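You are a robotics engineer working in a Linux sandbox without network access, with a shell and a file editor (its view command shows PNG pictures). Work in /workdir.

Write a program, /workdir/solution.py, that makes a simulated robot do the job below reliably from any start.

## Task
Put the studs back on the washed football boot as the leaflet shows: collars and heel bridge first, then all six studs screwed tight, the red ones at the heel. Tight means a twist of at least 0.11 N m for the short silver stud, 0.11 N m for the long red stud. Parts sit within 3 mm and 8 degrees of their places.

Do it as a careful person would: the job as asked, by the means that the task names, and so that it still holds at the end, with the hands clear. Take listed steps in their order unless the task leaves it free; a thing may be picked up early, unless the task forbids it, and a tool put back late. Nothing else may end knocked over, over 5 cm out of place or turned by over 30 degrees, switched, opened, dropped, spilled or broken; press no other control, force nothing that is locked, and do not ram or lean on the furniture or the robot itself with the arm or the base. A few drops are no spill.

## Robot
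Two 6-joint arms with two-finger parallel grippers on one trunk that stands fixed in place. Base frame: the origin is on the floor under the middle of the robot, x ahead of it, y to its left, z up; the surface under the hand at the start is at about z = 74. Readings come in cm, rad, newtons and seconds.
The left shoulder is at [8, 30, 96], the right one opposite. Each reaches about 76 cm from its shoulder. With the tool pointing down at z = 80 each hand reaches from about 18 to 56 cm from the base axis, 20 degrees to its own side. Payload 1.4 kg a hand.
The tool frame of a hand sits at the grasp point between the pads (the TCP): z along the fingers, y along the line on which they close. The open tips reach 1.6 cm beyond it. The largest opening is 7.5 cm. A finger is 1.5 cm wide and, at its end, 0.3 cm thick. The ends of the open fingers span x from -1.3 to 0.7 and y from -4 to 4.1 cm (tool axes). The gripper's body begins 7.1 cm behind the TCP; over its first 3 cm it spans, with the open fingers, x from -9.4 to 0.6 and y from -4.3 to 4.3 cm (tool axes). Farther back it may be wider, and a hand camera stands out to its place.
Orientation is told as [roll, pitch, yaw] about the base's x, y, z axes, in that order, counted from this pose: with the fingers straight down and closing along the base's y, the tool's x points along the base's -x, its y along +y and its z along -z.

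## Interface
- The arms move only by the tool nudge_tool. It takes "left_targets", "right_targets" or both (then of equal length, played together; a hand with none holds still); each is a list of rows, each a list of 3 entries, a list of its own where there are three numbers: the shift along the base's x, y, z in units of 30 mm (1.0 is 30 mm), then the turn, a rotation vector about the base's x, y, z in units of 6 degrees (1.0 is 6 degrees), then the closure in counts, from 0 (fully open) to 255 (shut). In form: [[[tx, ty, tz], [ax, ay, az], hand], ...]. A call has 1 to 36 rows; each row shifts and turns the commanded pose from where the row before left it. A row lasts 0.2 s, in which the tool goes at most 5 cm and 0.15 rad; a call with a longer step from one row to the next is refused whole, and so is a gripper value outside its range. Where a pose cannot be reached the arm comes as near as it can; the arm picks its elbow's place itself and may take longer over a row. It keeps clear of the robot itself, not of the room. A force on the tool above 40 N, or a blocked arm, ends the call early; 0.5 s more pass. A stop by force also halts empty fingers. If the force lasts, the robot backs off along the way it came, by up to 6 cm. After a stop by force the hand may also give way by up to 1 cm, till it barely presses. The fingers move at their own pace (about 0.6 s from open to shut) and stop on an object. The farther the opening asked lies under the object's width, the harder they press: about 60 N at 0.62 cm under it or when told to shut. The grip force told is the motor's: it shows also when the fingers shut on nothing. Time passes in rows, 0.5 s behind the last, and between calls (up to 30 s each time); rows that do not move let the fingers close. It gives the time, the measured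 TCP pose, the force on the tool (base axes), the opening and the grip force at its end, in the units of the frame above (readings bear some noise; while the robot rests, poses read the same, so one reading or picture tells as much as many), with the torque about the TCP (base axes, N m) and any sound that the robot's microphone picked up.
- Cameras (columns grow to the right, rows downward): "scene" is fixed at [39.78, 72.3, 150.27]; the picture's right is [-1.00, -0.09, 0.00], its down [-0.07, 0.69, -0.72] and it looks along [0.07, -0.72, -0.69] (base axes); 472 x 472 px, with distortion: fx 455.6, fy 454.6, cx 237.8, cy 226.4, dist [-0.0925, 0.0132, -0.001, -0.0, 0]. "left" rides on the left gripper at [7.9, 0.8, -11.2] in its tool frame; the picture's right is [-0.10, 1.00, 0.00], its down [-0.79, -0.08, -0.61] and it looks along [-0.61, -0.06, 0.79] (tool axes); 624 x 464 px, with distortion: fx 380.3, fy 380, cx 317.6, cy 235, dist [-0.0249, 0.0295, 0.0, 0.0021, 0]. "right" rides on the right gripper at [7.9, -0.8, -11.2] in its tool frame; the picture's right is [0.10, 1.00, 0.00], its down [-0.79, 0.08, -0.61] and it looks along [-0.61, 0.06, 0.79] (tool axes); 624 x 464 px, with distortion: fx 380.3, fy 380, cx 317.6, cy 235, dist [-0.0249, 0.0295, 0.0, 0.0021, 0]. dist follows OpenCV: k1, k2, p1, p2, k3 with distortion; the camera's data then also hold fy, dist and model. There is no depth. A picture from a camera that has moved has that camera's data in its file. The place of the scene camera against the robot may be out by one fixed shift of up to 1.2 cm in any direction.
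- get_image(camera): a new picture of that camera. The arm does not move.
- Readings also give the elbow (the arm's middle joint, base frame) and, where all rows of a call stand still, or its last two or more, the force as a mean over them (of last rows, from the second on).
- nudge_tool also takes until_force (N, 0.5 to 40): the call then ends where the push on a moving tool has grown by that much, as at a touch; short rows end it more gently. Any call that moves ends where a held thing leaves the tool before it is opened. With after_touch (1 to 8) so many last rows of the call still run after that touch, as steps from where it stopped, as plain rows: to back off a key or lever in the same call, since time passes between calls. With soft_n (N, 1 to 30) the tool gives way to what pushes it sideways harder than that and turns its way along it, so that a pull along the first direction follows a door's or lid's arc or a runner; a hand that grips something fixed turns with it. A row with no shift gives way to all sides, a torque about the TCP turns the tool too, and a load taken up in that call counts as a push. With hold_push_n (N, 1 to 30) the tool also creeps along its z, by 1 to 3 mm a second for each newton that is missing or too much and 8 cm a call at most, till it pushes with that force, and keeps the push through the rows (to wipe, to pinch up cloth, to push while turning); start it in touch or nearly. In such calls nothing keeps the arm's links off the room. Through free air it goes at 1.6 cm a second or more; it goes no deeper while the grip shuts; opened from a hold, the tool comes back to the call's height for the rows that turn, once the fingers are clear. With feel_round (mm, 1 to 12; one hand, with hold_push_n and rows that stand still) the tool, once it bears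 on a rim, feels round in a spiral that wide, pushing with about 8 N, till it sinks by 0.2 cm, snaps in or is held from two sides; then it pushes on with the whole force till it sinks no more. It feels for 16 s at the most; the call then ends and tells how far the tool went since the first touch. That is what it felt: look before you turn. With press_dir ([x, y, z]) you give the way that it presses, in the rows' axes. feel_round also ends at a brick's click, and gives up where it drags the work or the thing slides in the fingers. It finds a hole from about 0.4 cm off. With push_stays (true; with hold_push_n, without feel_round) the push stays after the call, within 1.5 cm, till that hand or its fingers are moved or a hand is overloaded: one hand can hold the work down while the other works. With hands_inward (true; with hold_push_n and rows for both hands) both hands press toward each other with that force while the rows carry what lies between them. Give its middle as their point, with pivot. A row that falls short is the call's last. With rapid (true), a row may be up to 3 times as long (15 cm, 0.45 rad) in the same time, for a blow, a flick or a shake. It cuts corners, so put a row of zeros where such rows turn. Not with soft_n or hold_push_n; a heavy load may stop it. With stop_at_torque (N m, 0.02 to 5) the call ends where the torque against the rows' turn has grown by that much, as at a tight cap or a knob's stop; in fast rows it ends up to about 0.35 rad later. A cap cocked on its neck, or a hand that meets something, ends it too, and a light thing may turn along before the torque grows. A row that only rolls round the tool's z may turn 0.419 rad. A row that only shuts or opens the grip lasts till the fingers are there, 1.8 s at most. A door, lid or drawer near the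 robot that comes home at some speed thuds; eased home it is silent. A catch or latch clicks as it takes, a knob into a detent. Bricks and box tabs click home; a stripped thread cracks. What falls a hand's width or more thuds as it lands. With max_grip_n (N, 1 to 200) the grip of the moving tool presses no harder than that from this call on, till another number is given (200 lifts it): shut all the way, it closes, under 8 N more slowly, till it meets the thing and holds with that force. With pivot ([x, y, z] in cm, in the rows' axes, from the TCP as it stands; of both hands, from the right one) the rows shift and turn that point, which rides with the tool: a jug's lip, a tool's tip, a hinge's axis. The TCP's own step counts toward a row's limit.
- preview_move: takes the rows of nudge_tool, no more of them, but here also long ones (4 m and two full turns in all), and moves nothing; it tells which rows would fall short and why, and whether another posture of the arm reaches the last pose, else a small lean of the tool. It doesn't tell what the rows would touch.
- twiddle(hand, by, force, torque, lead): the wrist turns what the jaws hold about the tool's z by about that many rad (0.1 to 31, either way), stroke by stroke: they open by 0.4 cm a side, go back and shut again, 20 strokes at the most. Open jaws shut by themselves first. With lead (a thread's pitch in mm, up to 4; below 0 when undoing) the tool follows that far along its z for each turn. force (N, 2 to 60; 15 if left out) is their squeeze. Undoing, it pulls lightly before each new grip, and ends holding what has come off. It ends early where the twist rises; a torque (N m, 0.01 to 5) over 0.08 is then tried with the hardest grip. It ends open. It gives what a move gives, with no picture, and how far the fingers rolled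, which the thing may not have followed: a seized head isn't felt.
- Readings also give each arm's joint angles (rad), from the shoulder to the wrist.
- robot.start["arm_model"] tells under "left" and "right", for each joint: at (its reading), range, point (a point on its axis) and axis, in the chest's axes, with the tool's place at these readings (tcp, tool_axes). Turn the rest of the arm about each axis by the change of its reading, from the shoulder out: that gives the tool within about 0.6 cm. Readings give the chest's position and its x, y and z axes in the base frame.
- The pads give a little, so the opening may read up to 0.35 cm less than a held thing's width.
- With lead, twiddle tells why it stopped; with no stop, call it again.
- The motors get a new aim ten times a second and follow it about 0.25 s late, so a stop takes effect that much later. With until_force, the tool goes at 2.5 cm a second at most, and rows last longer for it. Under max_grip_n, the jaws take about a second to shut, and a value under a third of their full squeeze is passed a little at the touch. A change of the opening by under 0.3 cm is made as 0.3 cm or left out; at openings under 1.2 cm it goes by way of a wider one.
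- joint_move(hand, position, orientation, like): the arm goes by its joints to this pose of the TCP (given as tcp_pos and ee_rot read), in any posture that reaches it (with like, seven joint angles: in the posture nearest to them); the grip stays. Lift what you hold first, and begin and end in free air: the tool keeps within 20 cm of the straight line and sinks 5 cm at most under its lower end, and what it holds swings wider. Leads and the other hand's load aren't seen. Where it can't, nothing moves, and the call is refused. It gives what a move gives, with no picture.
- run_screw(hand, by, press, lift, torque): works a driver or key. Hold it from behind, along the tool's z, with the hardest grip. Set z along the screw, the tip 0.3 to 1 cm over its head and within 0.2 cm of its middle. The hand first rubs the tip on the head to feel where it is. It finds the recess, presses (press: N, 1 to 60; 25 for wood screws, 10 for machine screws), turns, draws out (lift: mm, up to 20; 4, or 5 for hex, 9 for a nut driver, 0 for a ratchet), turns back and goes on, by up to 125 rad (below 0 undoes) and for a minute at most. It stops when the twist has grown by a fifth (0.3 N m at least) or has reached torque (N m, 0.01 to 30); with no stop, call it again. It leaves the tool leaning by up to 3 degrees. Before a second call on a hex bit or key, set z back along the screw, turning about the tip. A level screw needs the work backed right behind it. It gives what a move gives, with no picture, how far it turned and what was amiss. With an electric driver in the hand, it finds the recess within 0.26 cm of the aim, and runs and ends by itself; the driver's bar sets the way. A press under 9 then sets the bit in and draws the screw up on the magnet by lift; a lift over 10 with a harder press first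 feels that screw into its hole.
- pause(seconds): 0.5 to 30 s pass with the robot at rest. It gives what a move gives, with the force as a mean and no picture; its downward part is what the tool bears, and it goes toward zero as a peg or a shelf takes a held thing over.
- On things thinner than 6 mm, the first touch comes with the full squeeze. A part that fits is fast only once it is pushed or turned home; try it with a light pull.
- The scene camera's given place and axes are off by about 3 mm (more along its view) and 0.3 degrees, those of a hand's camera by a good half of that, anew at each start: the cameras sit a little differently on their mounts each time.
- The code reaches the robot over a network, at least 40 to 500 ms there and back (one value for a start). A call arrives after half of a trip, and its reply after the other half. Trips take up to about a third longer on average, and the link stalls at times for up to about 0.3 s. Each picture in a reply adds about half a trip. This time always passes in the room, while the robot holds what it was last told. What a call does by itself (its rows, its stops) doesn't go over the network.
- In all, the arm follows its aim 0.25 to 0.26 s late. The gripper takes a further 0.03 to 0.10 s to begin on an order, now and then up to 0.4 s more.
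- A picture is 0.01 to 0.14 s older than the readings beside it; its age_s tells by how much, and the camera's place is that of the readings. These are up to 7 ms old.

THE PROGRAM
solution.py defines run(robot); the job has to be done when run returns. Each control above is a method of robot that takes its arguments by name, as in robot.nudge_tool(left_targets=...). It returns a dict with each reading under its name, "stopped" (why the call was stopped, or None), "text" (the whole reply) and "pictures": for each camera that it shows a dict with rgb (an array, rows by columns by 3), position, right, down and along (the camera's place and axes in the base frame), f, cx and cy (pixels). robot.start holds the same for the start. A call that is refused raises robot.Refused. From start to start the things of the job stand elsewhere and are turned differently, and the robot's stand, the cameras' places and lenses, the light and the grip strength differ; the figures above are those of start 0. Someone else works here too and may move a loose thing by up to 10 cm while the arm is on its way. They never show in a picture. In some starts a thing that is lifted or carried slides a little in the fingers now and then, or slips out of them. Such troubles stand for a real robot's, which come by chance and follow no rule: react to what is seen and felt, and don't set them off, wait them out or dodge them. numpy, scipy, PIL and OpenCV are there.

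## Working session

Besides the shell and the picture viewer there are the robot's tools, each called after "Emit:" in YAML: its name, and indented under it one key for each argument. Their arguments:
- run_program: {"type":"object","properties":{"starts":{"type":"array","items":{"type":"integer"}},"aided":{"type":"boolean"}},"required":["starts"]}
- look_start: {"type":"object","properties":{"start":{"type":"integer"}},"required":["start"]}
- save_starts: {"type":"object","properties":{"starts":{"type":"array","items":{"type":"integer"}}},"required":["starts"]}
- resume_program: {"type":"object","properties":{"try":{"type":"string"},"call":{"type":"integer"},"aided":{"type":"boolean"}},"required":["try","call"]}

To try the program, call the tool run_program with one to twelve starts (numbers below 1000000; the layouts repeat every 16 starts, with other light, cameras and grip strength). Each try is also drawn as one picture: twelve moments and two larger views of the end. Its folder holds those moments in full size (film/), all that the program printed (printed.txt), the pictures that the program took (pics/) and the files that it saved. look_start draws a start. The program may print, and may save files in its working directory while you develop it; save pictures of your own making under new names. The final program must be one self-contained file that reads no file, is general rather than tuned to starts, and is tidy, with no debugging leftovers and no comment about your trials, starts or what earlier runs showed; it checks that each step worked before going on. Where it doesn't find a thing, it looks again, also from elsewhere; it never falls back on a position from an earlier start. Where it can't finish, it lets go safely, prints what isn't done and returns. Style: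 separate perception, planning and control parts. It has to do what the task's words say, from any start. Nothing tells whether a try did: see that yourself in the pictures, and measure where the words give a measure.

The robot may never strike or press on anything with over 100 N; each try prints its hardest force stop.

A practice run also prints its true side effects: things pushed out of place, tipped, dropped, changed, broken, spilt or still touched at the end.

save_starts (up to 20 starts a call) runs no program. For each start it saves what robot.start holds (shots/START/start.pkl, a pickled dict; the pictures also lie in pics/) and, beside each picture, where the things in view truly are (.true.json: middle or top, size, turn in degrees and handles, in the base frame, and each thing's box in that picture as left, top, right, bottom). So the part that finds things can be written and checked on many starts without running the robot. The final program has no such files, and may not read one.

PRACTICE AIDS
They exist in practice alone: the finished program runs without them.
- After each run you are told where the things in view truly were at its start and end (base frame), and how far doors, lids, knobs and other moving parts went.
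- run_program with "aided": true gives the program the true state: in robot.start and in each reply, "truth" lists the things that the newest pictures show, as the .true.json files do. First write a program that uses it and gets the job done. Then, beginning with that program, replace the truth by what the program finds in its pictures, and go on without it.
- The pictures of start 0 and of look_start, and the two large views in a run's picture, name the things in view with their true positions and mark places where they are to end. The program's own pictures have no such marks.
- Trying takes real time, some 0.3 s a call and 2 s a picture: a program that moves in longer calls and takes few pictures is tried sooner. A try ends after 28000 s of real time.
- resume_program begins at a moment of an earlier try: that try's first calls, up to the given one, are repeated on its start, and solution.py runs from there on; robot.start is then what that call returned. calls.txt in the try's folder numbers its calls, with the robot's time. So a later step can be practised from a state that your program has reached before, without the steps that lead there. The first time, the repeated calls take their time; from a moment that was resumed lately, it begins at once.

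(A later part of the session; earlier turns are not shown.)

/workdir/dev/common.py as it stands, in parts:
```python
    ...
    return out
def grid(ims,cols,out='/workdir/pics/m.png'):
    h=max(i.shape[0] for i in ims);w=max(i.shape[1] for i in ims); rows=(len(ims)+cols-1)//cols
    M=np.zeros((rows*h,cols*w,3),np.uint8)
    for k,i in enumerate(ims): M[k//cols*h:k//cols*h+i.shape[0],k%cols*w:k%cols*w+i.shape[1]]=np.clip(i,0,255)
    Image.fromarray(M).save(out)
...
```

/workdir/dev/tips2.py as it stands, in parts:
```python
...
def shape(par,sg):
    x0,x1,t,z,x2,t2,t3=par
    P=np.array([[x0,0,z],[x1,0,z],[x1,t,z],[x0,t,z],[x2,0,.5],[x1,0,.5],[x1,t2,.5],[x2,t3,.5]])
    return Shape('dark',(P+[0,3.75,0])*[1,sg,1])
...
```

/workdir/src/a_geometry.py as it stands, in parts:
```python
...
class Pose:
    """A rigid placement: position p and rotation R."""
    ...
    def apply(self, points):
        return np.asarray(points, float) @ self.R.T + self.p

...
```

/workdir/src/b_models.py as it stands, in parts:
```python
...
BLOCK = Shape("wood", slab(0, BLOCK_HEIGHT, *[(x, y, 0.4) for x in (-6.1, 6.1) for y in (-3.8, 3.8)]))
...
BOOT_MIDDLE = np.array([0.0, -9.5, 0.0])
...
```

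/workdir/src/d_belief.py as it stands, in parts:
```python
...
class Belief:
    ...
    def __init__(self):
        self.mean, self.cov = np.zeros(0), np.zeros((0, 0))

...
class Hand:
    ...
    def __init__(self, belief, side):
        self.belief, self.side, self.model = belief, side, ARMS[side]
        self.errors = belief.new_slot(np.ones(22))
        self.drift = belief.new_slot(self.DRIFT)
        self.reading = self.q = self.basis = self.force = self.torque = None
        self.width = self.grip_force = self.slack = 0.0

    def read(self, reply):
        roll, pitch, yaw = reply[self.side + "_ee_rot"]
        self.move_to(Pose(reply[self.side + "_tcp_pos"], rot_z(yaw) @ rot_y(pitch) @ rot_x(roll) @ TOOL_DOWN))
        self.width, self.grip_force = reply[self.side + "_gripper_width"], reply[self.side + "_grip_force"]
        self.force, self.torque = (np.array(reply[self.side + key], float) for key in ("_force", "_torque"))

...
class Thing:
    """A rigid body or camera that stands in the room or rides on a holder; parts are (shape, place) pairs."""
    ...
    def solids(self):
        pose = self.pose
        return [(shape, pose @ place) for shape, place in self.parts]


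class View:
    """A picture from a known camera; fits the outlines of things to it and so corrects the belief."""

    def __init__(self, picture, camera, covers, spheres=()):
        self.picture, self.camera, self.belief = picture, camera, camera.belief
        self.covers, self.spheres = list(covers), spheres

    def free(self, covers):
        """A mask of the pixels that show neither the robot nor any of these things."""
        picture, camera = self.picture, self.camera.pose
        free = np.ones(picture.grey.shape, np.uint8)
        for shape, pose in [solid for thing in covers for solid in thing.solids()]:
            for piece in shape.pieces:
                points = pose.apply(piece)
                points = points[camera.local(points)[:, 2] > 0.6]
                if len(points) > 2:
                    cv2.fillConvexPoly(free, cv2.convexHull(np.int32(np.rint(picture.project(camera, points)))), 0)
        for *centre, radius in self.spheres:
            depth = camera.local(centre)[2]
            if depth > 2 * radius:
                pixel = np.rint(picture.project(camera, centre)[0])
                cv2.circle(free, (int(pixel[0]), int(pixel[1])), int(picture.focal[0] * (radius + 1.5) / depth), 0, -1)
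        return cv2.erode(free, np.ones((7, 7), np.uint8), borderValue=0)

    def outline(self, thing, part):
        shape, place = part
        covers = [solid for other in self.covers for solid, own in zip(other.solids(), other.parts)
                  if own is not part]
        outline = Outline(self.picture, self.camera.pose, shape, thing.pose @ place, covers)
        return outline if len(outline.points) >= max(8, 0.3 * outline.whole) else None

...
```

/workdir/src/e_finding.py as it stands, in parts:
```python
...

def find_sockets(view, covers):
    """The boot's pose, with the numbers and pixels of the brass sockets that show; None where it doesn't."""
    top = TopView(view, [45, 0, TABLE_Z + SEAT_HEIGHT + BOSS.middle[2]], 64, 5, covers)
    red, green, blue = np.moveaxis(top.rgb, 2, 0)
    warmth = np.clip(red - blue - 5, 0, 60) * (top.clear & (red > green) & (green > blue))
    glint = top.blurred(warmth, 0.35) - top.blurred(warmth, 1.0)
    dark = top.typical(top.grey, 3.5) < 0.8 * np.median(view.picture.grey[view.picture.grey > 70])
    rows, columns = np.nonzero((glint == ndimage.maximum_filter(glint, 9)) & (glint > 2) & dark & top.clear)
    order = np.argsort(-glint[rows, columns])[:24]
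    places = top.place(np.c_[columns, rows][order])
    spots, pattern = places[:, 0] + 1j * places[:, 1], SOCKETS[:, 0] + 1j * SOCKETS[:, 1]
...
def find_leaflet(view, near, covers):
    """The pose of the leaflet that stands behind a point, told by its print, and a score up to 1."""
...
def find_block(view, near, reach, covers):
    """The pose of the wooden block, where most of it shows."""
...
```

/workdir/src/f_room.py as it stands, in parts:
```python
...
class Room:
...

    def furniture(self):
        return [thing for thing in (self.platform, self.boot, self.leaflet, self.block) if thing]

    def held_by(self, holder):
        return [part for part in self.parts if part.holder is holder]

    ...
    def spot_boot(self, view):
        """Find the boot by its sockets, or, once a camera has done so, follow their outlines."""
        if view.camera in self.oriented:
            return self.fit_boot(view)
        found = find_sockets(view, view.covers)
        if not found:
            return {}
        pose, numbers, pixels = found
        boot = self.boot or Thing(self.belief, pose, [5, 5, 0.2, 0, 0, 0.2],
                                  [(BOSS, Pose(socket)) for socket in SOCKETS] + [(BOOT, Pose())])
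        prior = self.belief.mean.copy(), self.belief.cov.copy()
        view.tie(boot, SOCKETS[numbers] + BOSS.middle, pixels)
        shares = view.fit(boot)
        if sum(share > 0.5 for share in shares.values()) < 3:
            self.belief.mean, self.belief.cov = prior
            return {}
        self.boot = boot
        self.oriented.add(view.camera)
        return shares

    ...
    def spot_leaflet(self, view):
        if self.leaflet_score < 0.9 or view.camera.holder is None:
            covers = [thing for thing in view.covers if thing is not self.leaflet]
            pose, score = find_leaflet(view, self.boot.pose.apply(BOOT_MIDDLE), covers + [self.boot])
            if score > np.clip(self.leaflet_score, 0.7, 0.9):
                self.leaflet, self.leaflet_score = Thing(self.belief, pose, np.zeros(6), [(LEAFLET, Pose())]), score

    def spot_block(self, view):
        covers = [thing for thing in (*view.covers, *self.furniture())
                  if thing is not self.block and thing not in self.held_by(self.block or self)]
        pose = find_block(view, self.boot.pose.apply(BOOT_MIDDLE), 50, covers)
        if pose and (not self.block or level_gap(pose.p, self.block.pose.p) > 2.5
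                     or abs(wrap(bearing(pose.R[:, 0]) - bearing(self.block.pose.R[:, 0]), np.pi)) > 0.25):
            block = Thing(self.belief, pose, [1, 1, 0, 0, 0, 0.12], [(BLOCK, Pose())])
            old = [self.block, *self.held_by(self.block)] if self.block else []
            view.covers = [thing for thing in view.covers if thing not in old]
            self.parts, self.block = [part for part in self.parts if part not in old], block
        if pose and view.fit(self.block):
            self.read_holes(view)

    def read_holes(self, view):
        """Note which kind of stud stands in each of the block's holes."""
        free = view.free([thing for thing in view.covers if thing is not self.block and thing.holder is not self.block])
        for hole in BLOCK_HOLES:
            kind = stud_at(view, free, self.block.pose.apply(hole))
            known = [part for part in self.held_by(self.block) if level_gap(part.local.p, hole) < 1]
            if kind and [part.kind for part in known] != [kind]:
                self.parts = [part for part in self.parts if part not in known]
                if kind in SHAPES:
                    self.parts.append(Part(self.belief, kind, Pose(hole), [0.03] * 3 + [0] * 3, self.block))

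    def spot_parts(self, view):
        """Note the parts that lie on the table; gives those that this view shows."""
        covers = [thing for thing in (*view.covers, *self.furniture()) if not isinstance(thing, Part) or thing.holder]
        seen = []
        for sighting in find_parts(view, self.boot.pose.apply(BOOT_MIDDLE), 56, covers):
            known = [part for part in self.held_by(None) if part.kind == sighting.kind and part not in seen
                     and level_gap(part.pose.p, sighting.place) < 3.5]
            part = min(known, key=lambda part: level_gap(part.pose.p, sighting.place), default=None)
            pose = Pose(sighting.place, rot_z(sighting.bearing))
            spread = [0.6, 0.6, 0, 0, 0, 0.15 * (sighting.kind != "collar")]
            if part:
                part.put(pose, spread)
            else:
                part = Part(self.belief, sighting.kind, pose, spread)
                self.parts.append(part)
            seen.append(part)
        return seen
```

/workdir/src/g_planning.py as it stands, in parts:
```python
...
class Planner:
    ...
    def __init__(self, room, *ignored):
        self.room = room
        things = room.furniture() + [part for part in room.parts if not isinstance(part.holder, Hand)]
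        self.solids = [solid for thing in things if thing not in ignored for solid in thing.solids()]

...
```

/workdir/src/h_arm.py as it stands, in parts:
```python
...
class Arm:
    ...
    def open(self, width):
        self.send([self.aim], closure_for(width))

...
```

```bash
        for spot in self.free_spots(part.kind, part.pose):
            second = self.transfer(arms, part, spot, goal)
            first = second and second.score + 1 > best[0] and self.transfer(arms, part, part.pose, spot)
            if first and min(first.score, second.score) + 1 > best[0]:
                best = (min(first.score, second.score) + 1, first)
            if best[0] > 1.7:
                break
        return best[1]

    def in_sight(self, eye, point):
        return not any(shape.blocks(pose.local(eye), pose.local([point]), 0.3)[0]
                       for shape, pose in self.solids if shape.radius > 10)

    def viewpoint(self, arm, point, distance, turn=0.0, tilt=15 * DEG):
        """A pose from which the hand's camera sees the point below the fingers, and its score."""
        best = (0.0, None)
        choices = box(np.arange(-80, 81, 20) * DEG, np.arange(0, 51, 10) * DEG, distance * np.array([1, 1.2, 1.5, 2]))
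        costs = np.abs(choices - [turn, tilt, distance]) @ [0.25, 0.3, 0.5 / distance]
        for cost, (yaw, lean, reach) in zip(np.sort(costs), choices[np.argsort(costs)]):
            if 2 - cost <= best[0]:
                break
            R = tool_rotation(bearing(point - arm.model.base) + yaw, lean)
            eye = point - reach * R @ [-0.4, 0, 0.917]
            pose = Pose(eye - R @ arm.mount.p, R)
            comfort = self.comfort(arm, pose, 7.5, room=2.5) if self.in_sight(eye, point) else -1
            if comfort > 0 and 1 + comfort - cost > best[0]:
                best = (1 + comfort - cost, pose)
        return best

    def sweep(self, arm, point, width):
        """The best stroke round an upright axis through a point: score, tilt, first and last yaw."""
        best = (0.0, None, None, None)
        yaws = bearing(point - arm.model.base) + np.arange(-75, 76, 7.5) * DEG
        for tilt in np.array([33, 40, 46, 52, 58]) * DEG:
            comfort = np.array([self.comfort(arm, pinch(point, yaw, tilt), width) for yaw in yaws])
            for steps, gain in ((16, 1.0), (14, 0.9), (8, 0.55), (6, 0.45), (4, 0.1), (2, 0.02)):
                worst = np.lib.stride_tricks.sliding_window_view(comfort, steps + 1).min(axis=1)
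                scores = gain * np.minimum(worst / 0.6, 1) * (1 - 0.01 * np.abs(np.arange(len(worst)) + steps / 2 - 10))
                k = scores.argmax()
                if scores[k] * (1 - 0.1 * tilt) > best[0]:
                    best = (scores[k] * (1 - 0.1 * tilt), tilt, yaws[k + steps], yaws[k])
        return best

    def stopovers(self, arm, q):
        """Postures above and behind a given one, for getting to it or away from it."""
        pose, outward = arm.model.forward(q), heading(q[0])
        poses = [pose.shifted(lift * UP - back * outward) for lift in (4, 9, 16, 24) for back in (0, 5, 12, 22)]
        poses += [Pose(arm.model.base + out * outward + 5 * UP, tool_rotation(q[0], tilt * DEG)) for out, tilt in ((22, 8), (36, 25))]
        return [q] + [q for q in map(arm.model.solve, poses) if arm.model.ease(q) > 0.3]

    def route(self, arm, goal, spheres):
        """Postures that lead the hand, given as spheres, to a pose; None where there is no clear way."""
        ends = [arm.hand.q, arm.hand.joints_for(goal)]
        bodies = [arm.hand.body(q, spheres) for q in ends]
        known = {}

        def clear(a, b):
            key = (a.tobytes(), b.tobytes())
            if key not in known:
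                path = np.array([arm.hand.body(q, spheres) for q in np.linspace(a, b, int(length(a, b) / 2.5) + 2)])
                wanted = np.min([self.gaps(body) - 0.3 + 0.25 * np.linalg.norm((path - body)[..., :3], axis=2)
                                 for body in bodies], axis=0)
                known[key] = np.all(self.gaps(path) >= np.minimum(wanted, 2.5))
            return known[key]

        def length(a, b):
            return np.linalg.norm((a - b) * [50, 45, 35, 22, 18, 9])

        ways = [(ends[0], a, b, ends[1]) for a in self.stopovers(arm, ends[0]) for b in self.stopovers(arm, ends[1])]
        for way in sorted(ways, key=lambda way: sum(length(a, b) + 5 * (a is not b) for a, b in zip(way, way[1:]))):
            if clear(*way[:2]) and clear(*way[2:]) and clear(*way[1:3]):
                return [b for a, b in zip(way, way[1:]) if a is not b]
        return None
E
cat > src/h_arm.py <<'E'

# =============================================================================
# Control: one arm
# =============================================================================

class Mishap(Exception):
    """A step did not work."""


def closure_for(width):
    return int(round(np.clip(255 * (1 - width / 7.5), 0, 255)))


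def straight_path(start, end, step=2.5):
    twist = start.twist_to(end)
    count = max(1, int(np.ceil(max(np.linalg.norm(twist[:3]) / step, np.linalg.norm(twist[3:]) / 0.12))))
    return [start.twisted(twist * k / count) for k in range(1, count + 1)]


def joint_path(model, q_start, q_end, step=3.5):
    poses = [model.forward(q_start + (q_end - q_start) * k / 12) for k in range(13)]
    twists = np.array([a.twist_to(b) for a, b in zip(poses, poses[1:])])
    count = int(12 * max(np.linalg.norm(twists[:, :3], axis=1).max() / step,
                         np.linalg.norm(twists[:, 3:], axis=1).max() / 0.125)) + 1
    return [model.forward(q_start + (q_end - q_start) * k / count) for k in range(1, count + 1)]


class Arm:
    """Moves one tool to true poses; aim is the pose that the motors were last told."""

    def __init__(self, rig, side):
        self.rig, self.side, self.model = rig, side, ARMS[side]
        self.hand = Hand(rig.belief, side)
        self.hand.read(rig.robot.start)
        self.aim, self.closure = self.hand.reading, closure_for(self.hand.width)
        self.mount = self.hand.reading.inverse() @ Picture(rig.robot.start["pictures"][side]).told
        self.camera = Thing(rig.belief, self.mount, [0.2] * 3 + [0.002] * 3, holder=self.hand)
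        self.gripper = Thing(rig.belief, Pose(), np.zeros(6), holder=self.hand)

    def send(self, aims, closure=None, **options):
        """Play aims as rows."""
        self.closure = self.closure if closure is None else closure
        for first in range(0, len(aims), 36):
            rows = []
            for aim in aims[first:first + 36]:
                step = self.aim.twist_to(aim)
                rows.append([list(step[:3] / 3), list(step[3:] / (6 * DEG)), self.closure])
                self.aim = aim
            reply = self.rig.robot.nudge_tool(**{self.side + "_targets": rows}, **options)
            self.rig.absorb(reply)
            if reply["stopped"] or "out of reach" in reply["text"]:
                self.aim = self.hand.reading
                raise Mishap(f"the {self.side} arm stopped: {reply['stopped'] or 'out of reach'}")

    def swing(self, q, closure=None):
        self.send(joint_path(self.model, self.model.solve(self.aim), q), closure)

    def shift(self, shift, step=2.5):
        self.send(straight_path(self.aim, self.aim.shifted(shift), step))

    def open(self, width):
        self.send([self.aim], closure_for(width))

    def shut(self, force):
        self.send([self.aim], 255, max_grip_n=force)
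        return self.hand.width

    def trim(self, miss):
        """Move the aim by a twist, and on through the swing joint's play."""
        lever = np.cross(UP, self.hand.pose.p - self.model.base)
        aside = miss[:3] @ lever / np.linalg.norm(lever)
        play = lever * (self.hand.slack + np.sign(aside) * self.hand.PLAY) * (abs(aside) > 0.04)
        self.send(straight_path(self.aim, self.aim.twisted(miss + np.r_[play, 0, 0, 0]), 1.5))

    def settle(self, pose, level=0.06, height=0.12, tries=6):
        """Trim the aim till the tool rests at the pose, in spite of friction and play."""
        for _ in range(tries):
            miss = self.hand.pose.twist_to(pose)
            if np.hypot(*miss[:2]) < level and abs(miss[2]) < height:
                break
            self.trim(miss * [1, 1, 1, 0.6, 0.6, 0.6])

    def lower(self, pose, beyond=0.3):
        """Go down toward a pose, and a little beyond, till the tool stalls; gives the height that is left."""
        idle, moving = 0.0, False
        while idle < (0.55 if moving else 1.6) and self.hand.pose.p[2] > pose.p[2] - beyond:
            before = self.hand.pose.p
            miss = (pose.p - before)[:2] * (0.7 if idle < 0.1 else 0.0)
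            self.trim(np.r_[miss, -0.2, 0, 0, 0])
            sunk = before[2] - self.hand.pose.p[2]
            moving = moving or sunk > 0.08
            idle = 0.0 if sunk > 0.12 else idle + 0.2 - sunk
        return self.hand.pose.p[2] - pose.p[2]

    def relax(self):
        """Take back what the aim presses down by."""
        self.shift(UP * max(self.hand.reading.p[2] - self.aim.p[2] - 0.2, 0))


class Rig:
    """Both arms and all cameras."""

    def __init__(self, robot):
        self.robot, self.belief = robot, Belief()
        self.arms = [Arm(self, side) for side in SIDES]
        self.room = Room(self.belief)
        self.scene = Thing(self.belief, Picture(robot.start["pictures"]["scene"]).told, [0.7] * 3 + [0.005] * 3)

    def absorb(self, reply):
        for arm in self.arms:
            arm.hand.read(reply)

    def look(self, arm=None, reply=None):
        """A view from a hand's camera, or from the scene camera."""
        name = arm.side if arm else "scene"
        picture = Picture((reply or self.robot.get_image(camera=name))["pictures"][name])
        covers = self.room.furniture() + self.room.parts
        if arm:
            arm.hand.move_to(picture.told @ arm.mount.inverse())
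            arm.gripper.parts = gripper_parts(arm.hand.width)
            covers.append(arm.gripper)
        spheres = np.vstack([other.hand.body(other.hand.q, hand_spheres(other.hand.width))
                             for other in self.arms if other is not arm])
        return View(picture, arm.camera if arm else self.scene, covers, spheres)
E
cat > src/i_skills.py <<'E'

# =============================================================================
# Control: going about and looking
# =============================================================================

class Scout:
    """Takes the arms, one at a time, to where they are needed, and looks for things."""

    def __init__(self, rig):
        self.rig, self.room, self.arms = rig, rig.room, rig.arms
        self.working = None

    def lookout(self, arm, outward, reach=20, height=100, tilt=4):
        """A pose high up and close to the arm's base, turned outward from straight ahead."""
        yaw = np.sign(arm.model.base[1]) * outward * DEG
        return Pose(arm.model.base * [1, 1, 0] + reach * heading(yaw) + height * UP, tool_rotation(yaw, tilt * DEG))

    def travel(self, arm, pose, width=None):
        """Go to a pose by a clear route, with the other arm out of the way."""
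        if self.working is not arm:
            self.park()
        self.working = arm
        spheres = np.vstack([hand_spheres(max(arm.hand.width, width or 0))]
                            + [load_spheres(part) for part in self.room.held_by(arm.hand)])
        route = Planner(self.room).route(arm, pose, spheres)
        if route is None:
            raise Mishap(f"no clear way for the {arm.side} arm")
        for q in route:
            arm.swing(q, closure_for(width) if width and q is route[-1] else None)

    def park(self):
        if self.working:
            self.travel(self.working, self.lookout(self.working, 55))
        self.working = None

    def look_at(self, point, distance, arms=None, **style):
        """A view of a point from whichever hand gets the best one; None where neither does."""
        planner = Planner(self.room)
        choices = [(*planner.viewpoint(arm, point, distance, **style), arm) for arm in arms or self.arms]
        _, pose, arm = max(choices, key=lambda choice: choice[0] + 0.2 * (choice[2] is self.working and choice[0] > 0))
        if pose is None:
            return None
        self.travel(arm, pose, 7.5)
        return self.rig.look(arm)

    def overview(self):
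        self.park()
        self.room.study(self.rig.look())

    def get_ready(self):
        """Find the boot, and let each hand learn its errors from it."""
        for arm in self.arms:
            self.rig.look(arm, self.rig.robot.start).fit(arm.gripper)
        self.room.study(self.rig.look(None, self.rig.robot.start))
        for arm in self.arms:
            arm.shift(9 * UP)
            arm.swing(arm.model.solve(self.lookout(arm, 55)))
        self.overview()
        for arm, outward in itertools.product(self.arms, (-25, 0, -50, 25)):
            if not self.room.boot:
                self.travel(arm, self.lookout(arm, outward, 26, 106, 18))
                self.room.study(self.rig.look(arm))
        if not self.room.boot:
            raise Mishap("the boot is nowhere to be seen")
        for arm in reversed(self.arms):
            for turn, tilt, distance in ((0, 20, 30), (-35, 40, 24), (35, 40, 24)):
                view = self.look_at(self.room.boot.pose.apply(BOOT_MIDDLE), distance, [arm], turn=turn * DEG, tilt=tilt * DEG)
                if view:
                    view.fit(arm.gripper)
                    self.room.spot_boot(view)
                    self.room.spot_leaflet(view)

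    def search(self, kind, near):
        """Look over the table, outward from a point, till a loose part of this kind shows."""
        self.overview()
        middle = self.room.boot.pose.apply(BOOT_MIDDLE)
        points = [point for point in box((27, 41, 55, 69), np.arange(-63, 64, 18), (TABLE_Z,))
                  if level_gap(point, middle) < 50]
        for point in sorted([near * [1, 1, 0] + TABLE_Z * UP, *points], key=lambda point: level_gap(point, near)):
            if self.room.loose(kind):
                return
            view = self.look_at(point, 32)
            if view:
                self.room.study(view)

    def sight(self, part, arm):
        """Look at where a part should be; tells whether it is still there."""
        in_block = part.holder is not None
        view = self.look_at(self.room.block.pose.apply([0, 0, BLOCK_HEIGHT + 0.5]) if in_block else part.middle, 27, [arm])
        if not view:
            return True
        self.room.spot_block(view)
        if in_block and part in self.room.parts and view.fit(self.room.block):
            return True
        if part in self.room.spot_parts(view):
            view.fit(part)
            return True
        self.room.forget(part)
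        return False


# =============================================================================
# Control: taking, seating and screwing
# =============================================================================

CARRY_FORCE = 18
SCREW_FORCE = 30
SCREW_OPENING = 2.9
SCREW_HEIGHT = 1.3              # of the fingers' ends above the pad
STUD_START = 1.5                # of a stud's head above the pad, before it is turned


class Fitter:
    def __init__(self, scout):
        self.scout, self.rig, self.room = scout, scout.rig, scout.room

    def glance(self, arm, part):
        """Refit a resting part from close by."""
        target = part.holder or part
        shares = self.rig.look(arm).fit(target, *self.room.held_by(target))
        if shares.get(target.parts[0], 0) < 0.4:
            raise Mishap(f"the {part.kind} is not where it was")

    def take(self, arm, part, grip):
        tool = Planner(self.room, part).stance(arm, part.kind, part.pose, grip)[1]
        if tool is None:
            raise Mishap(f"the {part.kind} is out of reach")
        offset = tool.shifted(-part.pose.p).turned(part.pose.R.T if part.kind == "bridge" else np.eye(3), np.zeros(3))

        def over(height):
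            return Pose(part.pose.p + height * UP, part.pose.R if part.kind == "bridge" else None) @ offset

        self.scout.travel(arm, over(3.5), grip.width + OPEN_BY)
        self.glance(arm, part)
        arm.settle(over(1.8), 0.2, 0.4)
        arm.settle(over(0.4), 0.1, 0.3)
        self.glance(arm, part)
        arm.settle(over(0))
        width = arm.shut(CARRY_FORCE)
        if abs(width - grip.width) > 0.4:
            arm.open(grip.width + OPEN_BY)
            arm.shift(4 * UP)
            raise Mishap(f"the fingers missed the {part.kind}")
        part.hand_to(arm.hand)
        place = Pose(part.local.p * [1, 0, 1] + grip.tool.inverse().p * [0, 1, 0], part.local.R)
        level = Pose(place.p, place.R @ rot_z(bearing(place.R.T @ [0, 1, 0]) - bearing(grip.tool.R[:, 1])))
        part.put(level, [0.05, 0.02, 0.05, 0.01, 0.02, 0.01], arm.hand)
        arm.shift(2.5 * UP, step=0.6)

    def check_hold(self, arm, part, view):
        """Make sure that a part is still in the fingers, and follow it if it has slid."""
        if arm.hand.width < 0.8:
            raise Mishap(f"the {part.kind} has slipped out")
        if SHAPES[part.kind].hue and view.agreement(part) < 0.6:
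            part.loosen([0.3, 0.02, 0.3, 0.02, 0.15, 0.02])
            view.fit(part)

    def bring(self, arm, part, goal, clearance):
        """Hold a part just above its goal, given as a function; gives the tool's pose for a shift from that goal."""
        grip = Grip(part.local.inverse(), arm.hand.width, 0)
        tool = Planner(self.room).stance(arm, part.kind, goal(), grip)[1]
        if tool is None:
            raise Mishap(f"the place for the {part.kind} is out of reach")
        turn = rot_z(bearing((goal().inverse() @ tool @ part.local).R[:, 0]))

        def over(shift):
            return (goal() @ Pose(R=turn)).shifted(shift) @ part.local.inverse()

        self.scout.travel(arm, over((clearance + 3) * UP))
        for height, level in ((clearance + 0.9, 0.15), (clearance + 0.4, 0.06), (clearance + 0.3, 0.06)):
            view = self.rig.look(arm)
            self.check_hold(arm, part, view)
            self.room.fit_boot(view)
            arm.settle(over(height * UP), level, 0.2)
        return over

    def press_home(self, arm, over, clearance, slack):
        """Lower a part onto its goal; where it lands on a rim, try beside it."""
        ahead = heading(bearing(arm.hand.pose.R[:, 1]) - np.pi / 2)
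        aside = np.cross(UP, ahead)
        for forward, left in ((0, 0), (0.25, 0), (-0.25, 0), (0, 0.2), (0, -0.2), (0.5, 0), (-0.5, 0)):
            shift = forward * ahead + left * aside
            arm.settle(over(shift + (clearance + 0.3) * UP), 0.06, 0.2)
            if arm.lower(over(shift)) < slack:
                return
            arm.relax()
            arm.shift(0.6 * UP)
        raise Mishap("the part does not go home")

    def let_go(self, arm, part, holder):
        arm.relax()
        part.hand_to(holder)
        arm.open(arm.hand.width + OPEN_BY)
        arm.shift(3 * UP, step=1.0)

    def set_down(self, arm, part, spot):
        over = self.bring(arm, part, lambda: spot, 0.3)
        arm.lower(over(0 * UP), beyond=1.0)
        self.let_go(arm, part, None)
        part.put(Pose(part.pose.p * [1, 1, 0] + spot.p * UP, spot.R), [0.3, 0.3, 0, 0, 0, 0.1 * (part.kind != "collar")])

    def seat(self, arm, part, place):
        """Put a collar or the bridge on its sockets."""
        boot = self.room.boot
        over = self.bring(arm, part, lambda: boot.pose @ place, 0.5)
        self.press_home(arm, over, 0.5, 0.27)
        self.let_go(arm, part, boot)
        part.put(place, [0.3] * 3 + [0.02] * 3, boot)
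        shares = self.room.fit_boot(self.rig.look(arm))
        miss = part.local.p - place.p
        if shares.get(part.parts[0], 0) < 0.4 or np.linalg.norm(miss) > 0.35:
            raise Mishap(f"the {part.kind} does not sit right")
        part.put(place, [0.03, 0.03, 0.02, 0, 0, 0], boot)

    def arc(self, arm, socket, tilt, yaws, height, closure=None):
        """Swing the hand round a socket's axis."""
        point = self.room.boot.pose.apply(socket) + height * UP
        steps = np.linspace(*yaws, int(abs(yaws[1] - yaws[0]) / (7.6 * DEG)) + 2)[1:]
        arm.send([arm.hand.reading_for(pinch(point, yaw, tilt)) for yaw in steps], closure)

    def start_stud(self, arm, part, socket):
        """Set a stud into its socket and give it a first twist."""
        boot = self.room.boot
        place = Pose(socket + STUD_START * UP)
        over = self.bring(arm, part, lambda: boot.pose @ place, 0.6)
        self.press_home(arm, over, 0.6, 0.3)
        arm.relax()
        axis, planner, aims = boot.pose.apply(socket), Planner(self.room), []
        arm.shift(-0.25 * UP)
        for k in range(1, 13):
            turn = rot_z(-5 * k * DEG)
            if planner.comfort(arm, arm.hand.pose.turned(turn, axis), SCREW_OPENING) < 0.2:
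                break
            aims.append(arm.aim.turned(turn, axis + arm.hand.reading.p - arm.hand.pose.p))
        arm.send(aims)
        self.let_go(arm, part, boot)
        part.put(place, [0.03, 0.03, 0.2, 0, 0, 0], boot)

    def tighten(self, part, socket):
        """Turn a stud stroke by stroke till the jaws ride over the corners of its head."""
        boot, planner = self.room.boot, Planner(self.room, part)
        point = boot.pose.apply(socket) + SCREW_HEIGHT * UP
        choices = [(*planner.sweep(arm, point, SCREW_OPENING), arm) for arm in self.scout.arms]
        _, tilt, first, last, arm = max(choices, key=lambda choice: choice[0] * (1.1 if choice[4] is self.scout.working else 1))
        if tilt is None:
            raise Mishap(f"the {part.kind} can't be turned")

        def at(yaw, height):
            return pinch(boot.pose.apply(socket) + height * UP, yaw, tilt)

        self.scout.travel(arm, at(last, SCREW_HEIGHT + 3.5), SCREW_OPENING)
        self.room.fit_boot(self.rig.look(arm))
        self.arc(arm, socket, tilt, (last, first), SCREW_HEIGHT + 3.5)
        self.room.fit_boot(self.rig.look(arm))
        arm.settle(at(first, SCREW_HEIGHT + 0.6), 0.2, 0.3)
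        turned, height = 0.0, SCREW_HEIGHT
        for stroke in itertools.count():
            if stroke % 4 == 0:
                self.room.fit_boot(self.rig.look(arm))
            arm.settle(at(first, height), 0.2, 0.16)
            seated = arm.shut(SCREW_FORCE)
            if not 1.1 < seated < 1.6 or turned > 10 * 2 * np.pi:
                arm.open(SCREW_OPENING)
                arm.shift(3 * UP)
                raise Mishap(f"the {part.kind} does not screw in")
            marks = np.linspace(first, last, 2 if turned < 4.5 * 2 * np.pi else int((first - last) / (20 * DEG) + 0.5) + 1)
            rides = 0
            for yaws in zip(marks, marks[1:]):
                self.arc(arm, socket, tilt, yaws, height - 0.15 * (stroke < 2))
                rides += arm.hand.width > seated + 0.08
                if rides == 2:
                    arm.open(SCREW_OPENING)
                    arm.shift(3 * UP, step=1.0)
                    part.put(Pose(socket + COLLAR_HEIGHT * UP), [0.03, 0.03, 0.05, 0, 0, 0], boot)
                    return
            turned += np.round((first - last) / (60 * DEG) + 0.01) * 60 * DEG
            arm.open(SCREW_OPENING)
            self.arc(arm, socket, tilt, (last, first), height + 0.2)
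E
cat > src/j_job.py <<'E'

# =============================================================================
# The job
# =============================================================================

Step = namedtuple("Step", "kind socket")
STEPS = ([Step("collar", socket) for socket in (4, 2, 5, 3)] + [Step("bridge", None)]
         + [Step("silver stud", socket) for socket in (4, 2, 5, 3)] + [Step("red stud", socket) for socket in HEEL])
ATTEMPTS = 8


class Job:
    def __init__(self, robot):
        self.rig = Rig(robot)
        self.room, self.scout = self.rig.room, Scout(self.rig)
        self.fitter = Fitter(self.scout)
        self.steps = list(STEPS)

    def choose(self, parts, goal):
        """The best next transfer of one of these parts toward the goal."""
        arms = [arm for arm in self.scout.arms if arm.camera in self.room.oriented]
        direct = [Planner(self.room, part).transfer(arms, part, part.pose, goal, 0.15) for part in parts]
        direct = [transfer for transfer in direct if transfer]
        if direct:
            return max(direct, key=lambda transfer: transfer.score + 0.1 * (transfer.arm is self.scout.working))
        for part in parts:
            transfer = Planner(self.room, part).detour(arms, part, goal)
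            if transfer:
                return transfer
        raise Mishap(f"no {parts[0].kind} is within reach")

    def fetch(self, kind, place):
        """Get a part into a hand, with a grip that can bring it to its place on the boot."""
        boot = self.room.boot
        near = boot.pose.apply(BOOT_MIDDLE)
        for _ in range(8):
            if not self.room.loose(kind):
                self.scout.search(kind, near)
            if not self.room.loose(kind):
                raise Mishap(f"no {kind} is to be seen")
            transfer = self.choose(self.room.loose(kind), boot.pose @ place)
            near = transfer.part.pose.p
            if self.scout.sight(transfer.part, transfer.arm):
                goal = boot.pose @ place
                _, arm, part, grip, target = self.choose([transfer.part], goal)
                self.fitter.take(arm, part, grip)
                if target is goal:
                    return arm, part
                self.fitter.set_down(arm, part, target)
        raise Mishap(f"no {kind} could be taken")

    def do(self, step):
        socket = np.zeros(3) if step.socket is None else SOCKETS[step.socket]
        if "stud" in step.kind:
            arm, part = self.fetch(step.kind, Pose(socket + STUD_START * UP))
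            self.fitter.start_stud(arm, part, socket)
            self.fitter.tighten(part, socket)
        else:
            arm, part = self.fetch(step.kind, Pose(socket))
            self.fitter.seat(arm, part, Pose(socket))

    def work(self):
        while self.steps:
            self.do(self.steps[0])
            self.steps.pop(0)
        self.scout.park()
E
python - <<'E'
p='/workdir/src/d_belief.py'; s=open(p).read()
s=s.replace('''    def fit(self, *things, only=None):''','''    def agreement(self, thing):
        """The share of a thing's visible outline that lies where it is believed to."""
        terms = self.edge_terms(thing, thing.parts[0], 4)
        return terms[3] if terms else 0.0

    def fit(self, *things):''').replace('''for part in thing.parts
                              if part[0].hue and (only is None or part in only)])''','''for part in thing.parts if part[0].hue])''')
open(p,'w').write(s)
E
cat > dev/harness.py <<'E'

# ---- development harness (not part of the final program) ----
import pickle as _pickle, traceback as _tb, sys as _sys, os as _os, time as _time
np.set_printoptions(precision=2, suppress=True, linewidth=200)
class Log:
    def __init__(s, robot):
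        s.robot=robot; s.start=robot.start; s.Refused=robot.Refused; s.n=0; s.last=robot.start; s.npic=0
        s.log=[('start',{},s.strip(robot.start))]
    def strip(s,r):
        r=dict(r); r['pictures']={c:{k:v for k,v in p.items() if k!='rgb'} for c,p in (r.get('pictures') or {}).items()}; return r
    def __getattr__(s,name):
        f=getattr(s.robot,name)
        def call(**kw):
            r=f(**kw); s.log.append((name,kw,s.strip(r))); s.n+=1
            if 'left_tcp_pos' in r: s.last=r
            return r
        return call
    def note(s,name,**kw): s.log.append((name,kw,None))
    def save(s): _pickle.dump(s.log,open('log.pkl','wb'))
_R=None
def say(*a): print(_R.n if _R else '-',*a)
def show(arm,tag=''):
    h=arm.hand; e=arm.aim.twist_to(h.reading)
    say(tag,arm.side[0],'p',h.pose.p,'lag',e[:3],'F',h.force,'w',h.width)
def run(robot):
    global _R
    _R=robot=Log(robot)
    try: main(robot)
    except Exception: _tb.print_exc(file=_sys.stdout)
    finally: robot.save(); print('END calls',robot.n,'time',robot.last['time_s'],'cpu %.0f'%_time.process_time())
_NM={'collar':'collar','bridge':'bridge','red stud':'red','silver stud':'silver'}
def truth(name,near):
    for n,kw,r in _R.log[::-1]:
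        if r and r.get('truth'):
            T=[t for t in r['truth'] if name in t['name'] and level_gap(t['centre'],near)<3]
            if T: t=min(T,key=lambda t:level_gap(t['centre'],near)); return (t['centre'],t['yaw'],t['tilt'])
class _Pick(_pickle.Pickler):
    def persistent_id(s,o):
        if isinstance(o,Log): return 'robot'
        if isinstance(o,type) and globals().get(o.__name__) is o: return 'g:'+o.__name__
        return _NAMES.get(id(o))
class _Unpick(_pickle.Unpickler):
    def persistent_load(s,k): return s.robot if k=='robot' else _OBJS[k] if k in _OBJS else globals()[k[2:]]
_OBJS={'o:'+k:v for k,v in list(globals().items()) if isinstance(v,Shape)}; _OBJS.update({'a:'+k:v for k,v in ARMS.items()}); _NAMES={id(v):k for k,v in _OBJS.items()}
def checkpoint(state,tag=''):
    with open('ck_%d.pkl'%_R.n,'wb') as f: _Pick(f).dump(state)
    say('CHECKPOINT',tag,'t=%.0f'%_R.last['time_s'])
def restore(robot,run,n):
    import glob
    with open(glob.glob('/workdir/runs/%s*/ck_%d.pkl'%(run,n))[0],'rb') as f:
        u=_Unpick(f); u.robot=robot; robot.n=n; return u.load()
def _wrap(cls,name,before=None,after=None):
    f=getattr(cls,name)
    def g(*a,**k):
        if before: before(*a,**k)
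        r=f(*a,**k)
        if after: after(r,*a,**k)
        return r
    setattr(cls,name,g)
def _tool(p): return '%s y%.0f t%.0f'%(p.p,(bearing(p.R[:,1])-np.pi/2)/DEG,np.arctan2(-p.R[2,0],-p.R[2,2])/DEG)
def _draw(v,things,tag):
    im=np.clip(v.picture.rgb,0,255).astype(np.uint8).copy()
    for t in things:
        for part in t.parts:
            if part[0].hue or isinstance(t,Part):
                o=v.outline(t,part)
                if o:
                    for u in o.pixels: im[int(round(u[1])),int(round(u[0]))]=(0,255,255)
    cv2.imwrite('fit_%04d.jpg'%_R.n,im[::-1,::-1,::-1] if v.camera.holder else im[...,::-1],[cv2.IMWRITE_JPEG_QUALITY,92])
def trace(level=1):
    _wrap(Job,'do',before=lambda j,step:checkpoint(j,str(step)))
    _wrap(Job,'choose',after=lambda r,*a:say('choose %.2f'%r.score,r.arm.side,r.part.kind,r.part.pose.p,'grip',_tool(r.grip.tool),'to',r.goal.p))
    _wrap(Mishap,'__init__',before=lambda m,*a:say('MISHAP',*a))
    _wrap(Room,'study',after=lambda r,room,v:say('study',room.boot and room.boot.pose.p,'leaf %.2f'%room.leaflet_score,room.block and room.block.pose.p,[(p.kind[:3],*np.round(p.pose.p[:2]).astype(int).tolist()) for p in room.parts if p.holder is not room.boot]))
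    _wrap(Arm,'lower',after=lambda r,arm,*a,**k:show(arm,'lowered %.2f'%r))
    _wrap(Fitter,'take',after=lambda r,f,arm,part,grip:say('took',arm.hand.width,part.local.p-grip.tool.inverse().p))
    _wrap(Planner,'sweep',after=lambda r,p,arm,*a:say('sweep',arm.side,'%.2f'%r[0],r[1] and np.degrees(r[1:])))
    _wrap(Fitter,'tighten',after=lambda r,f,part,socket:say('tight',truth(_NM[part.kind],part.pose.p)))
    _wrap(Fitter,'start_stud',after=lambda r,f,arm,part,socket:say('started',truth(_NM[part.kind],part.pose.p)))
    _wrap(Fitter,'seat',after=lambda r,f,arm,part,place:say('seated',part.pose.p,truth(_NM[part.kind],part.pose.p)))
    _wrap(View,'fit',after=lambda r,v,*t:_draw(v,t,''))
    if level>1:
        _wrap(View,'fit',after=lambda r,v,*t:say(' fit',' '.join('%s%.2f'%(k[0].hue[0],x) for k,x in r.items())))
        _wrap(View,'agreement',after=lambda r,v,t:say(' agree %.2f'%r))
        _wrap(Planner,'route',after=lambda r,p,arm,goal,s:say(' route',arm.side[0],r and len(r),_tool(goal)))
        _wrap(Arm,'shut',after=lambda r,arm,f:show(arm,' shut'))
E
cat > dev/full.py <<'E'
def main(robot):
    trace(2); job=Job(robot); job.scout.get_ready(); job.work()
E
dev/build.sh full.py
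```

```text
(no output)
```

Emit:
run_program:
  starts: [4]
  aided: true

```text
start 4: the program ran to its end; ended at 43 s after 18 calls; force stops 0; side effects: none; picture: runs/014_start4/film.png
truly, at the start (base frame, cm): yellow stud collar middle [47.4, 27.5, 74.5], turned -7.0 degrees; yellow stud collar middle [47.4, 41.1, 74.5], turned 165.0 degrees; yellow stud collar middle [51.7, 31.7, 74.5], turned -17.0 degrees; white heel bridge middle [65.3, 30.9, 74.5], turned 5.0 degrees; short silver stud middle [35.9, -18.5, 76.0], turned -71.0 degrees; short silver stud middle [37.4, -22.9, 76.0], turned -54.0 degrees; short silver stud middle [40.2, -17.1, 76.0], turned -37.0 degrees; short silver stud middle [41.7, -21.4, 76.0], turned -20.0 degrees; long red stud middle [44.4, -15.6, 76.3], turned -3.0 degrees; long red stud middle [45.9, -19.9, 76.3], turned 14.0 degrees; stud block middle [40.9, -19.2, 75.0], turned -71.0 degrees; leaflet middle [77.8, -7.2, 87.3], turned -86.0 degrees
truly, at the end (base frame, cm): yellow stud collar middle [47.4, 27.5, 74.5], turned -7.0 degrees; yellow stud collar middle [47.4, 41.1, 74.5], turned 165.0 degrees; yellow stud collar middle [51.7, 31.7, 74.5], turned -17.0 degrees; white heel bridge middle [65.3, 30.9, 74.5], turned 5.0 degrees; short silver stud middle [35.9, -18.5, 76.0], turned -71.0 degrees; short silver stud middle [37.4, -22.9, 76.0], turned -54.0 degrees; short silver stud middle [40.2, -17.1, 76.0], turned -37.0 degrees; short silver stud middle [41.7, -21.4, 76.0], turned -20.0 degrees; long red stud middle [44.4, -15.6, 76.3], turned -3.0 degrees; long red stud middle [45.9, -19.9, 76.3], turned 14.0 degrees; stud block middle [40.9, -19.2, 75.0], turned -71.0 degrees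; leaflet middle [77.8, -7.2, 87.3], turned -86.0 degrees
0  fit d1.00 d1.00
0  fit d1.00 d1.00
0  fit b1.00 b1.00 b1.00 b1.00 b1.00 b1.00
0  fit w0.97
0 study [49.47 11.06 89.25] leaf 0.98 [ 40.65 -20.18  74.  ] [('sil', 36, -19), ('sil', 37, -24), ('sil', 40, -18), ('sil', 41, -22), ('red', 44, -17), ('red', 46, -21), ('bri', 65, 30)]
5  fit b1.00 b1.00 b1.00 b1.00 b1.00 b1.00
5  fit w0.94
5 study [49.47 11.01 89.23] leaf 0.99 [ 40.63 -20.24  74.  ] [('sil', 36, -20), ('sil', 37, -24), ('sil', 40, -18), ('sil', 41, -22), ('red', 44, -17), ('red', 46, -21), ('bri', 65, 30), ('col', 47, 27), ('col', 51, 31), ('col', 47, 40)]
5  route r 1 [ 41.34  -3.39 103.08] y36 t20
7  fit d1.00
7  route r 1 [41.29  2.9  96.34] y-4 t40
9  fit d1.00 d0.88
9  route r 1 [46.69 -6.31 96.34] y76 t40
11  fit d1.00 d0.61
11  route r 1 [ 17.47 -46.38 100.  ] y-55 t4
12  route l 1 [ 41.18   6.03 103.12] y-33 t20
14  fit d1.00 d0.53
14  route l 1 [46.37  9.17 96.39] y-73 t40
16  fit d1.00 d1.00
16  route l 1 [41.4  -0.22 96.39] y7 t40
18  fit d1.00 d0.94
18 CHECKPOINT Step(kind='collar', socket=4) t=43
18 MISHAP no collar is within reach
Traceback (most recent call last):
  File "solution.py", line 1653, in run
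    try: main(robot)
         ~~~~^^^^^^^
  File "solution.py", line 1713, in main
    trace(2); job=Job(robot); job.scout.get_ready(); job.work()
                                                     ~~~~~~~~^^
  File "solution.py", line 1623, in work
    self.do(self.steps[0])
    ~~~~~~~^^^^^^^^^^^^^^^
  File "solution.py", line 1681, in g
    r=f(*a,**k)
  File "solution.py", line 1618, in do
    arm, part = self.fetch(step.kind, Pose(socket))
                ~~~~~~~~~~^^^^^^^^^^^^^^^^^^^^^^^^^
  File "solution.py", line 1600, in fetch
    transfer = self.choose(self.room.loose(kind), boot.pose @ place)
  File "solution.py", line 1681, in g
    r=f(*a,**k)
  File "solution.py", line 1589, in choose
    raise Mishap(f"no {parts[0].kind} is within reach")
<run_path>.Mishap: no collar is within reach
END calls 18 time 42.7 cpu 3
```

```bash
cd /workdir; cat > dev/mfit.py <<'E'
import sys,glob,os,numpy as np,cv2
# usage: mfit.py run cols scale n1 n2 ... | a-b
run,cols,scale=sys.argv[1],int(sys.argv[2]),float(sys.argv[3]); d=glob.glob('/workdir/runs/%s*'%run)[0]
files=sorted(glob.glob(d+'/fit_*.jpg')); sel=[]
for a in sys.argv[4:]:
    lo,hi=(map(int,a.split('-')) if '-' in a else (int(a),int(a))); sel+=[f for f in files if lo<=int(f[-8:-4])<=hi]
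ims=[]
for f in sel:
    im=cv2.imread(f)
    if os.environ.get('CROP'): x0,y0,x1,y1=map(int,os.environ['CROP'].split(',')); im=im[y0:y1,x0:x1]
    im=cv2.resize(im,None,fx=scale,fy=scale,interpolation=cv2.INTER_AREA if scale<1 else cv2.INTER_CUBIC); cv2.putText(im,str(int(f[-8:-4])),(4,18),0,.6,(0,255,255),2); ims.append(im)
h=max(i.shape[0] for i in ims);w=max(i.shape[1] for i in ims); M=np.zeros(((len(ims)+cols-1)//cols*h,cols*w,3),np.uint8)
for k,i in enumerate(ims): M[k//cols*h:k//cols*h+i.shape[0],k%cols*w:k%cols*w+i.shape[1]]=i
cv2.imwrite('/workdir/pics/m.png',M)
E
python dev/mfit.py 014 3 0.75 7-18
```

```text
(no output)
```

View /workdir/pics/m.png

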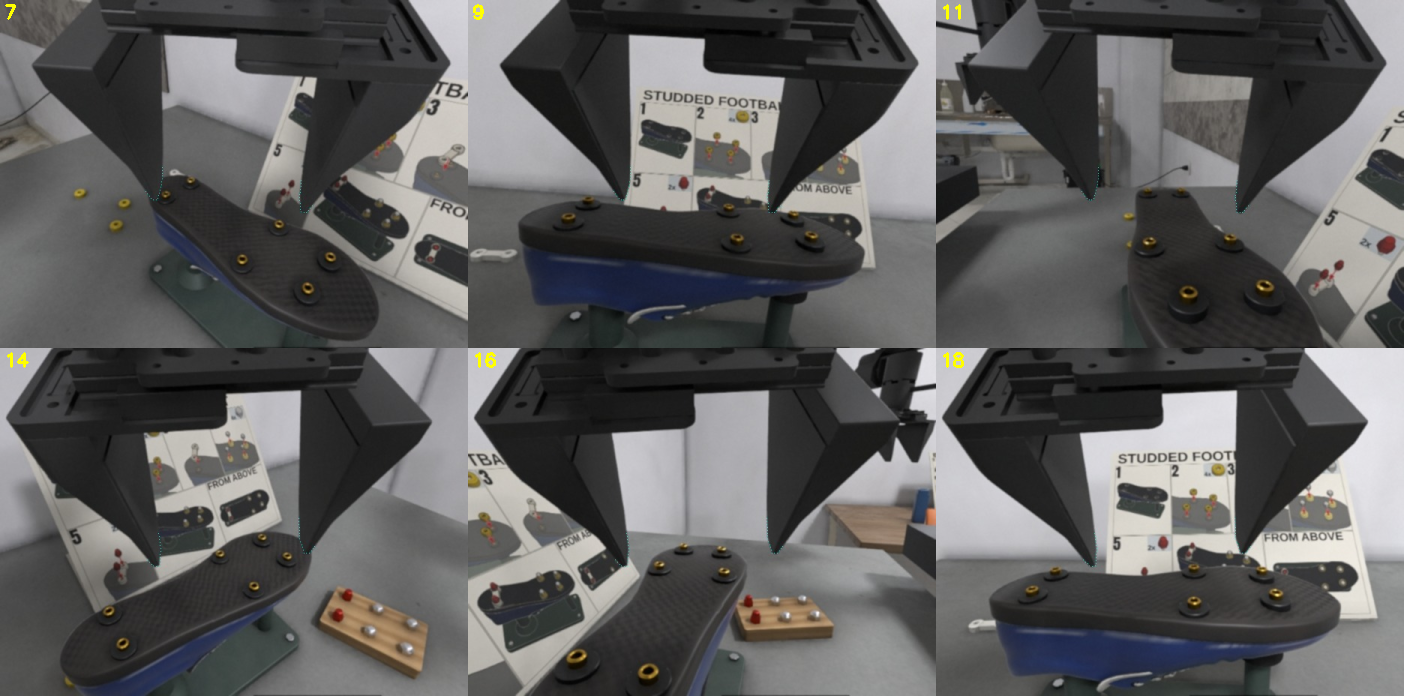

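```bash
cd /workdir; python - <<'E'
p='src/d_belief.py'; s=open(p).read()
s=s.replace('''    def __init__(self, picture, camera, covers, spheres=()):
        self.picture, self.camera, self.belief = picture, camera, camera.belief
        self.covers, self.spheres = list(covers), spheres
''','''    def __init__(self, picture, camera, room, grippers, spheres):
        self.picture, self.camera, self.room, self.belief = picture, camera, room, camera.belief
        self.grippers, self.spheres = grippers, spheres
''')
s=s.replace("[solid for thing in covers for solid in thing.solids()]","[solid for thing in (*self.grippers, *covers) if thing for solid in thing.solids()]")
s=s.replace('''        covers = [solid for other in self.covers for solid, own in zip(other.solids(), other.parts)
                  if own is not part]''','''        covers = [solid for other in (*self.grippers, *self.room.things())
                  for solid, own in zip(other.solids(), other.parts) if own is not part]''')
open(p,'w').write(s)
p='src/e_finding.py'; s=open(p).read()
s=s.replace("def find_sockets(view, covers):","def find_sockets(view):").replace("64, 5, covers)","64, 5, ())")
open(p,'w').write(s)
p='src/f_room.py'; s=open(p).read()
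s=s.replace('''    def furniture(self):
        return [thing for thing in (self.platform, self.boot, self.leaflet, self.block) if thing]
''','''    def things(self):
        return [thing for thing in (self.platform, self.boot, self.leaflet, self.block) if thing] + self.parts
''')
s=s.replace("find_sockets(view, view.covers)","find_sockets(view)")
s=s.replace('''            covers = [thing for thing in view.covers if thing is not self.leaflet]
            pose, score = find_leaflet(view, self.boot.pose.apply(BOOT_MIDDLE), covers + [self.boot])''','''            pose, score = find_leaflet(view, self.boot.pose.apply(BOOT_MIDDLE), [self.boot])''')
s=s.replace('''        covers = [thing for thing in (*view.covers, *self.furniture())
                  if thing is not self.block and thing not in self.held_by(self.block or self)]
        pose = find_block(view, self.boot.pose.apply(BOOT_MIDDLE), 50, covers)''','''        pose = find_block(view, self.boot.pose.apply(BOOT_MIDDLE), 50, [self.platform, self.boot, self.leaflet])''')
s=s.replace('''            block = Thing(self.belief, pose, [1, 1, 0, 0, 0, 0.12], [(BLOCK, Pose())])
            old = [self.block, *self.held_by(self.block)] if self.block else []
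            view.covers = [thing for thing in view.covers if thing not in old]
            self.parts, self.block = [part for part in self.parts if part not in old], block
''','''            self.parts = [part for part in self.parts if not self.block or part.holder is not self.block]
            self.block = Thing(self.belief, pose, [1, 1, 0, 0, 0, 0.12], [(BLOCK, Pose())])
''')
s=s.replace("view.free([thing for thing in view.covers if thing is not self.block and thing.holder is not self.block])","view.free([self.platform, self.boot, self.leaflet])")
s=s.replace("[thing for thing in (*view.covers, *self.furniture()) if not isinstance(thing, Part) or thing.holder]","[thing for thing in self.things() if thing not in self.held_by(None)]")
open(p,'w').write(s)
p='src/g_planning.py'; s=open(p).read()
s=s.replace("things = room.furniture() + [part for part in room.parts if not isinstance(part.holder, Hand)]","things = [thing for thing in room.things() if not isinstance(thing.holder, Hand)]")
open(p,'w').write(s)
p='src/h_arm.py'; s=open(p).read()
s=s.replace("        covers = self.room.furniture() + self.room.parts\n","").replace("            covers.append(arm.gripper)\n","")
s=s.replace("return View(picture, arm.camera if arm else self.scene, covers, spheres)","return View(picture, arm.camera if arm else self.scene, self.room, [arm.gripper] if arm else [], spheres)")
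open(p,'w').write(s)
E
dev/build.sh full.py
```

```text
(no output)
```

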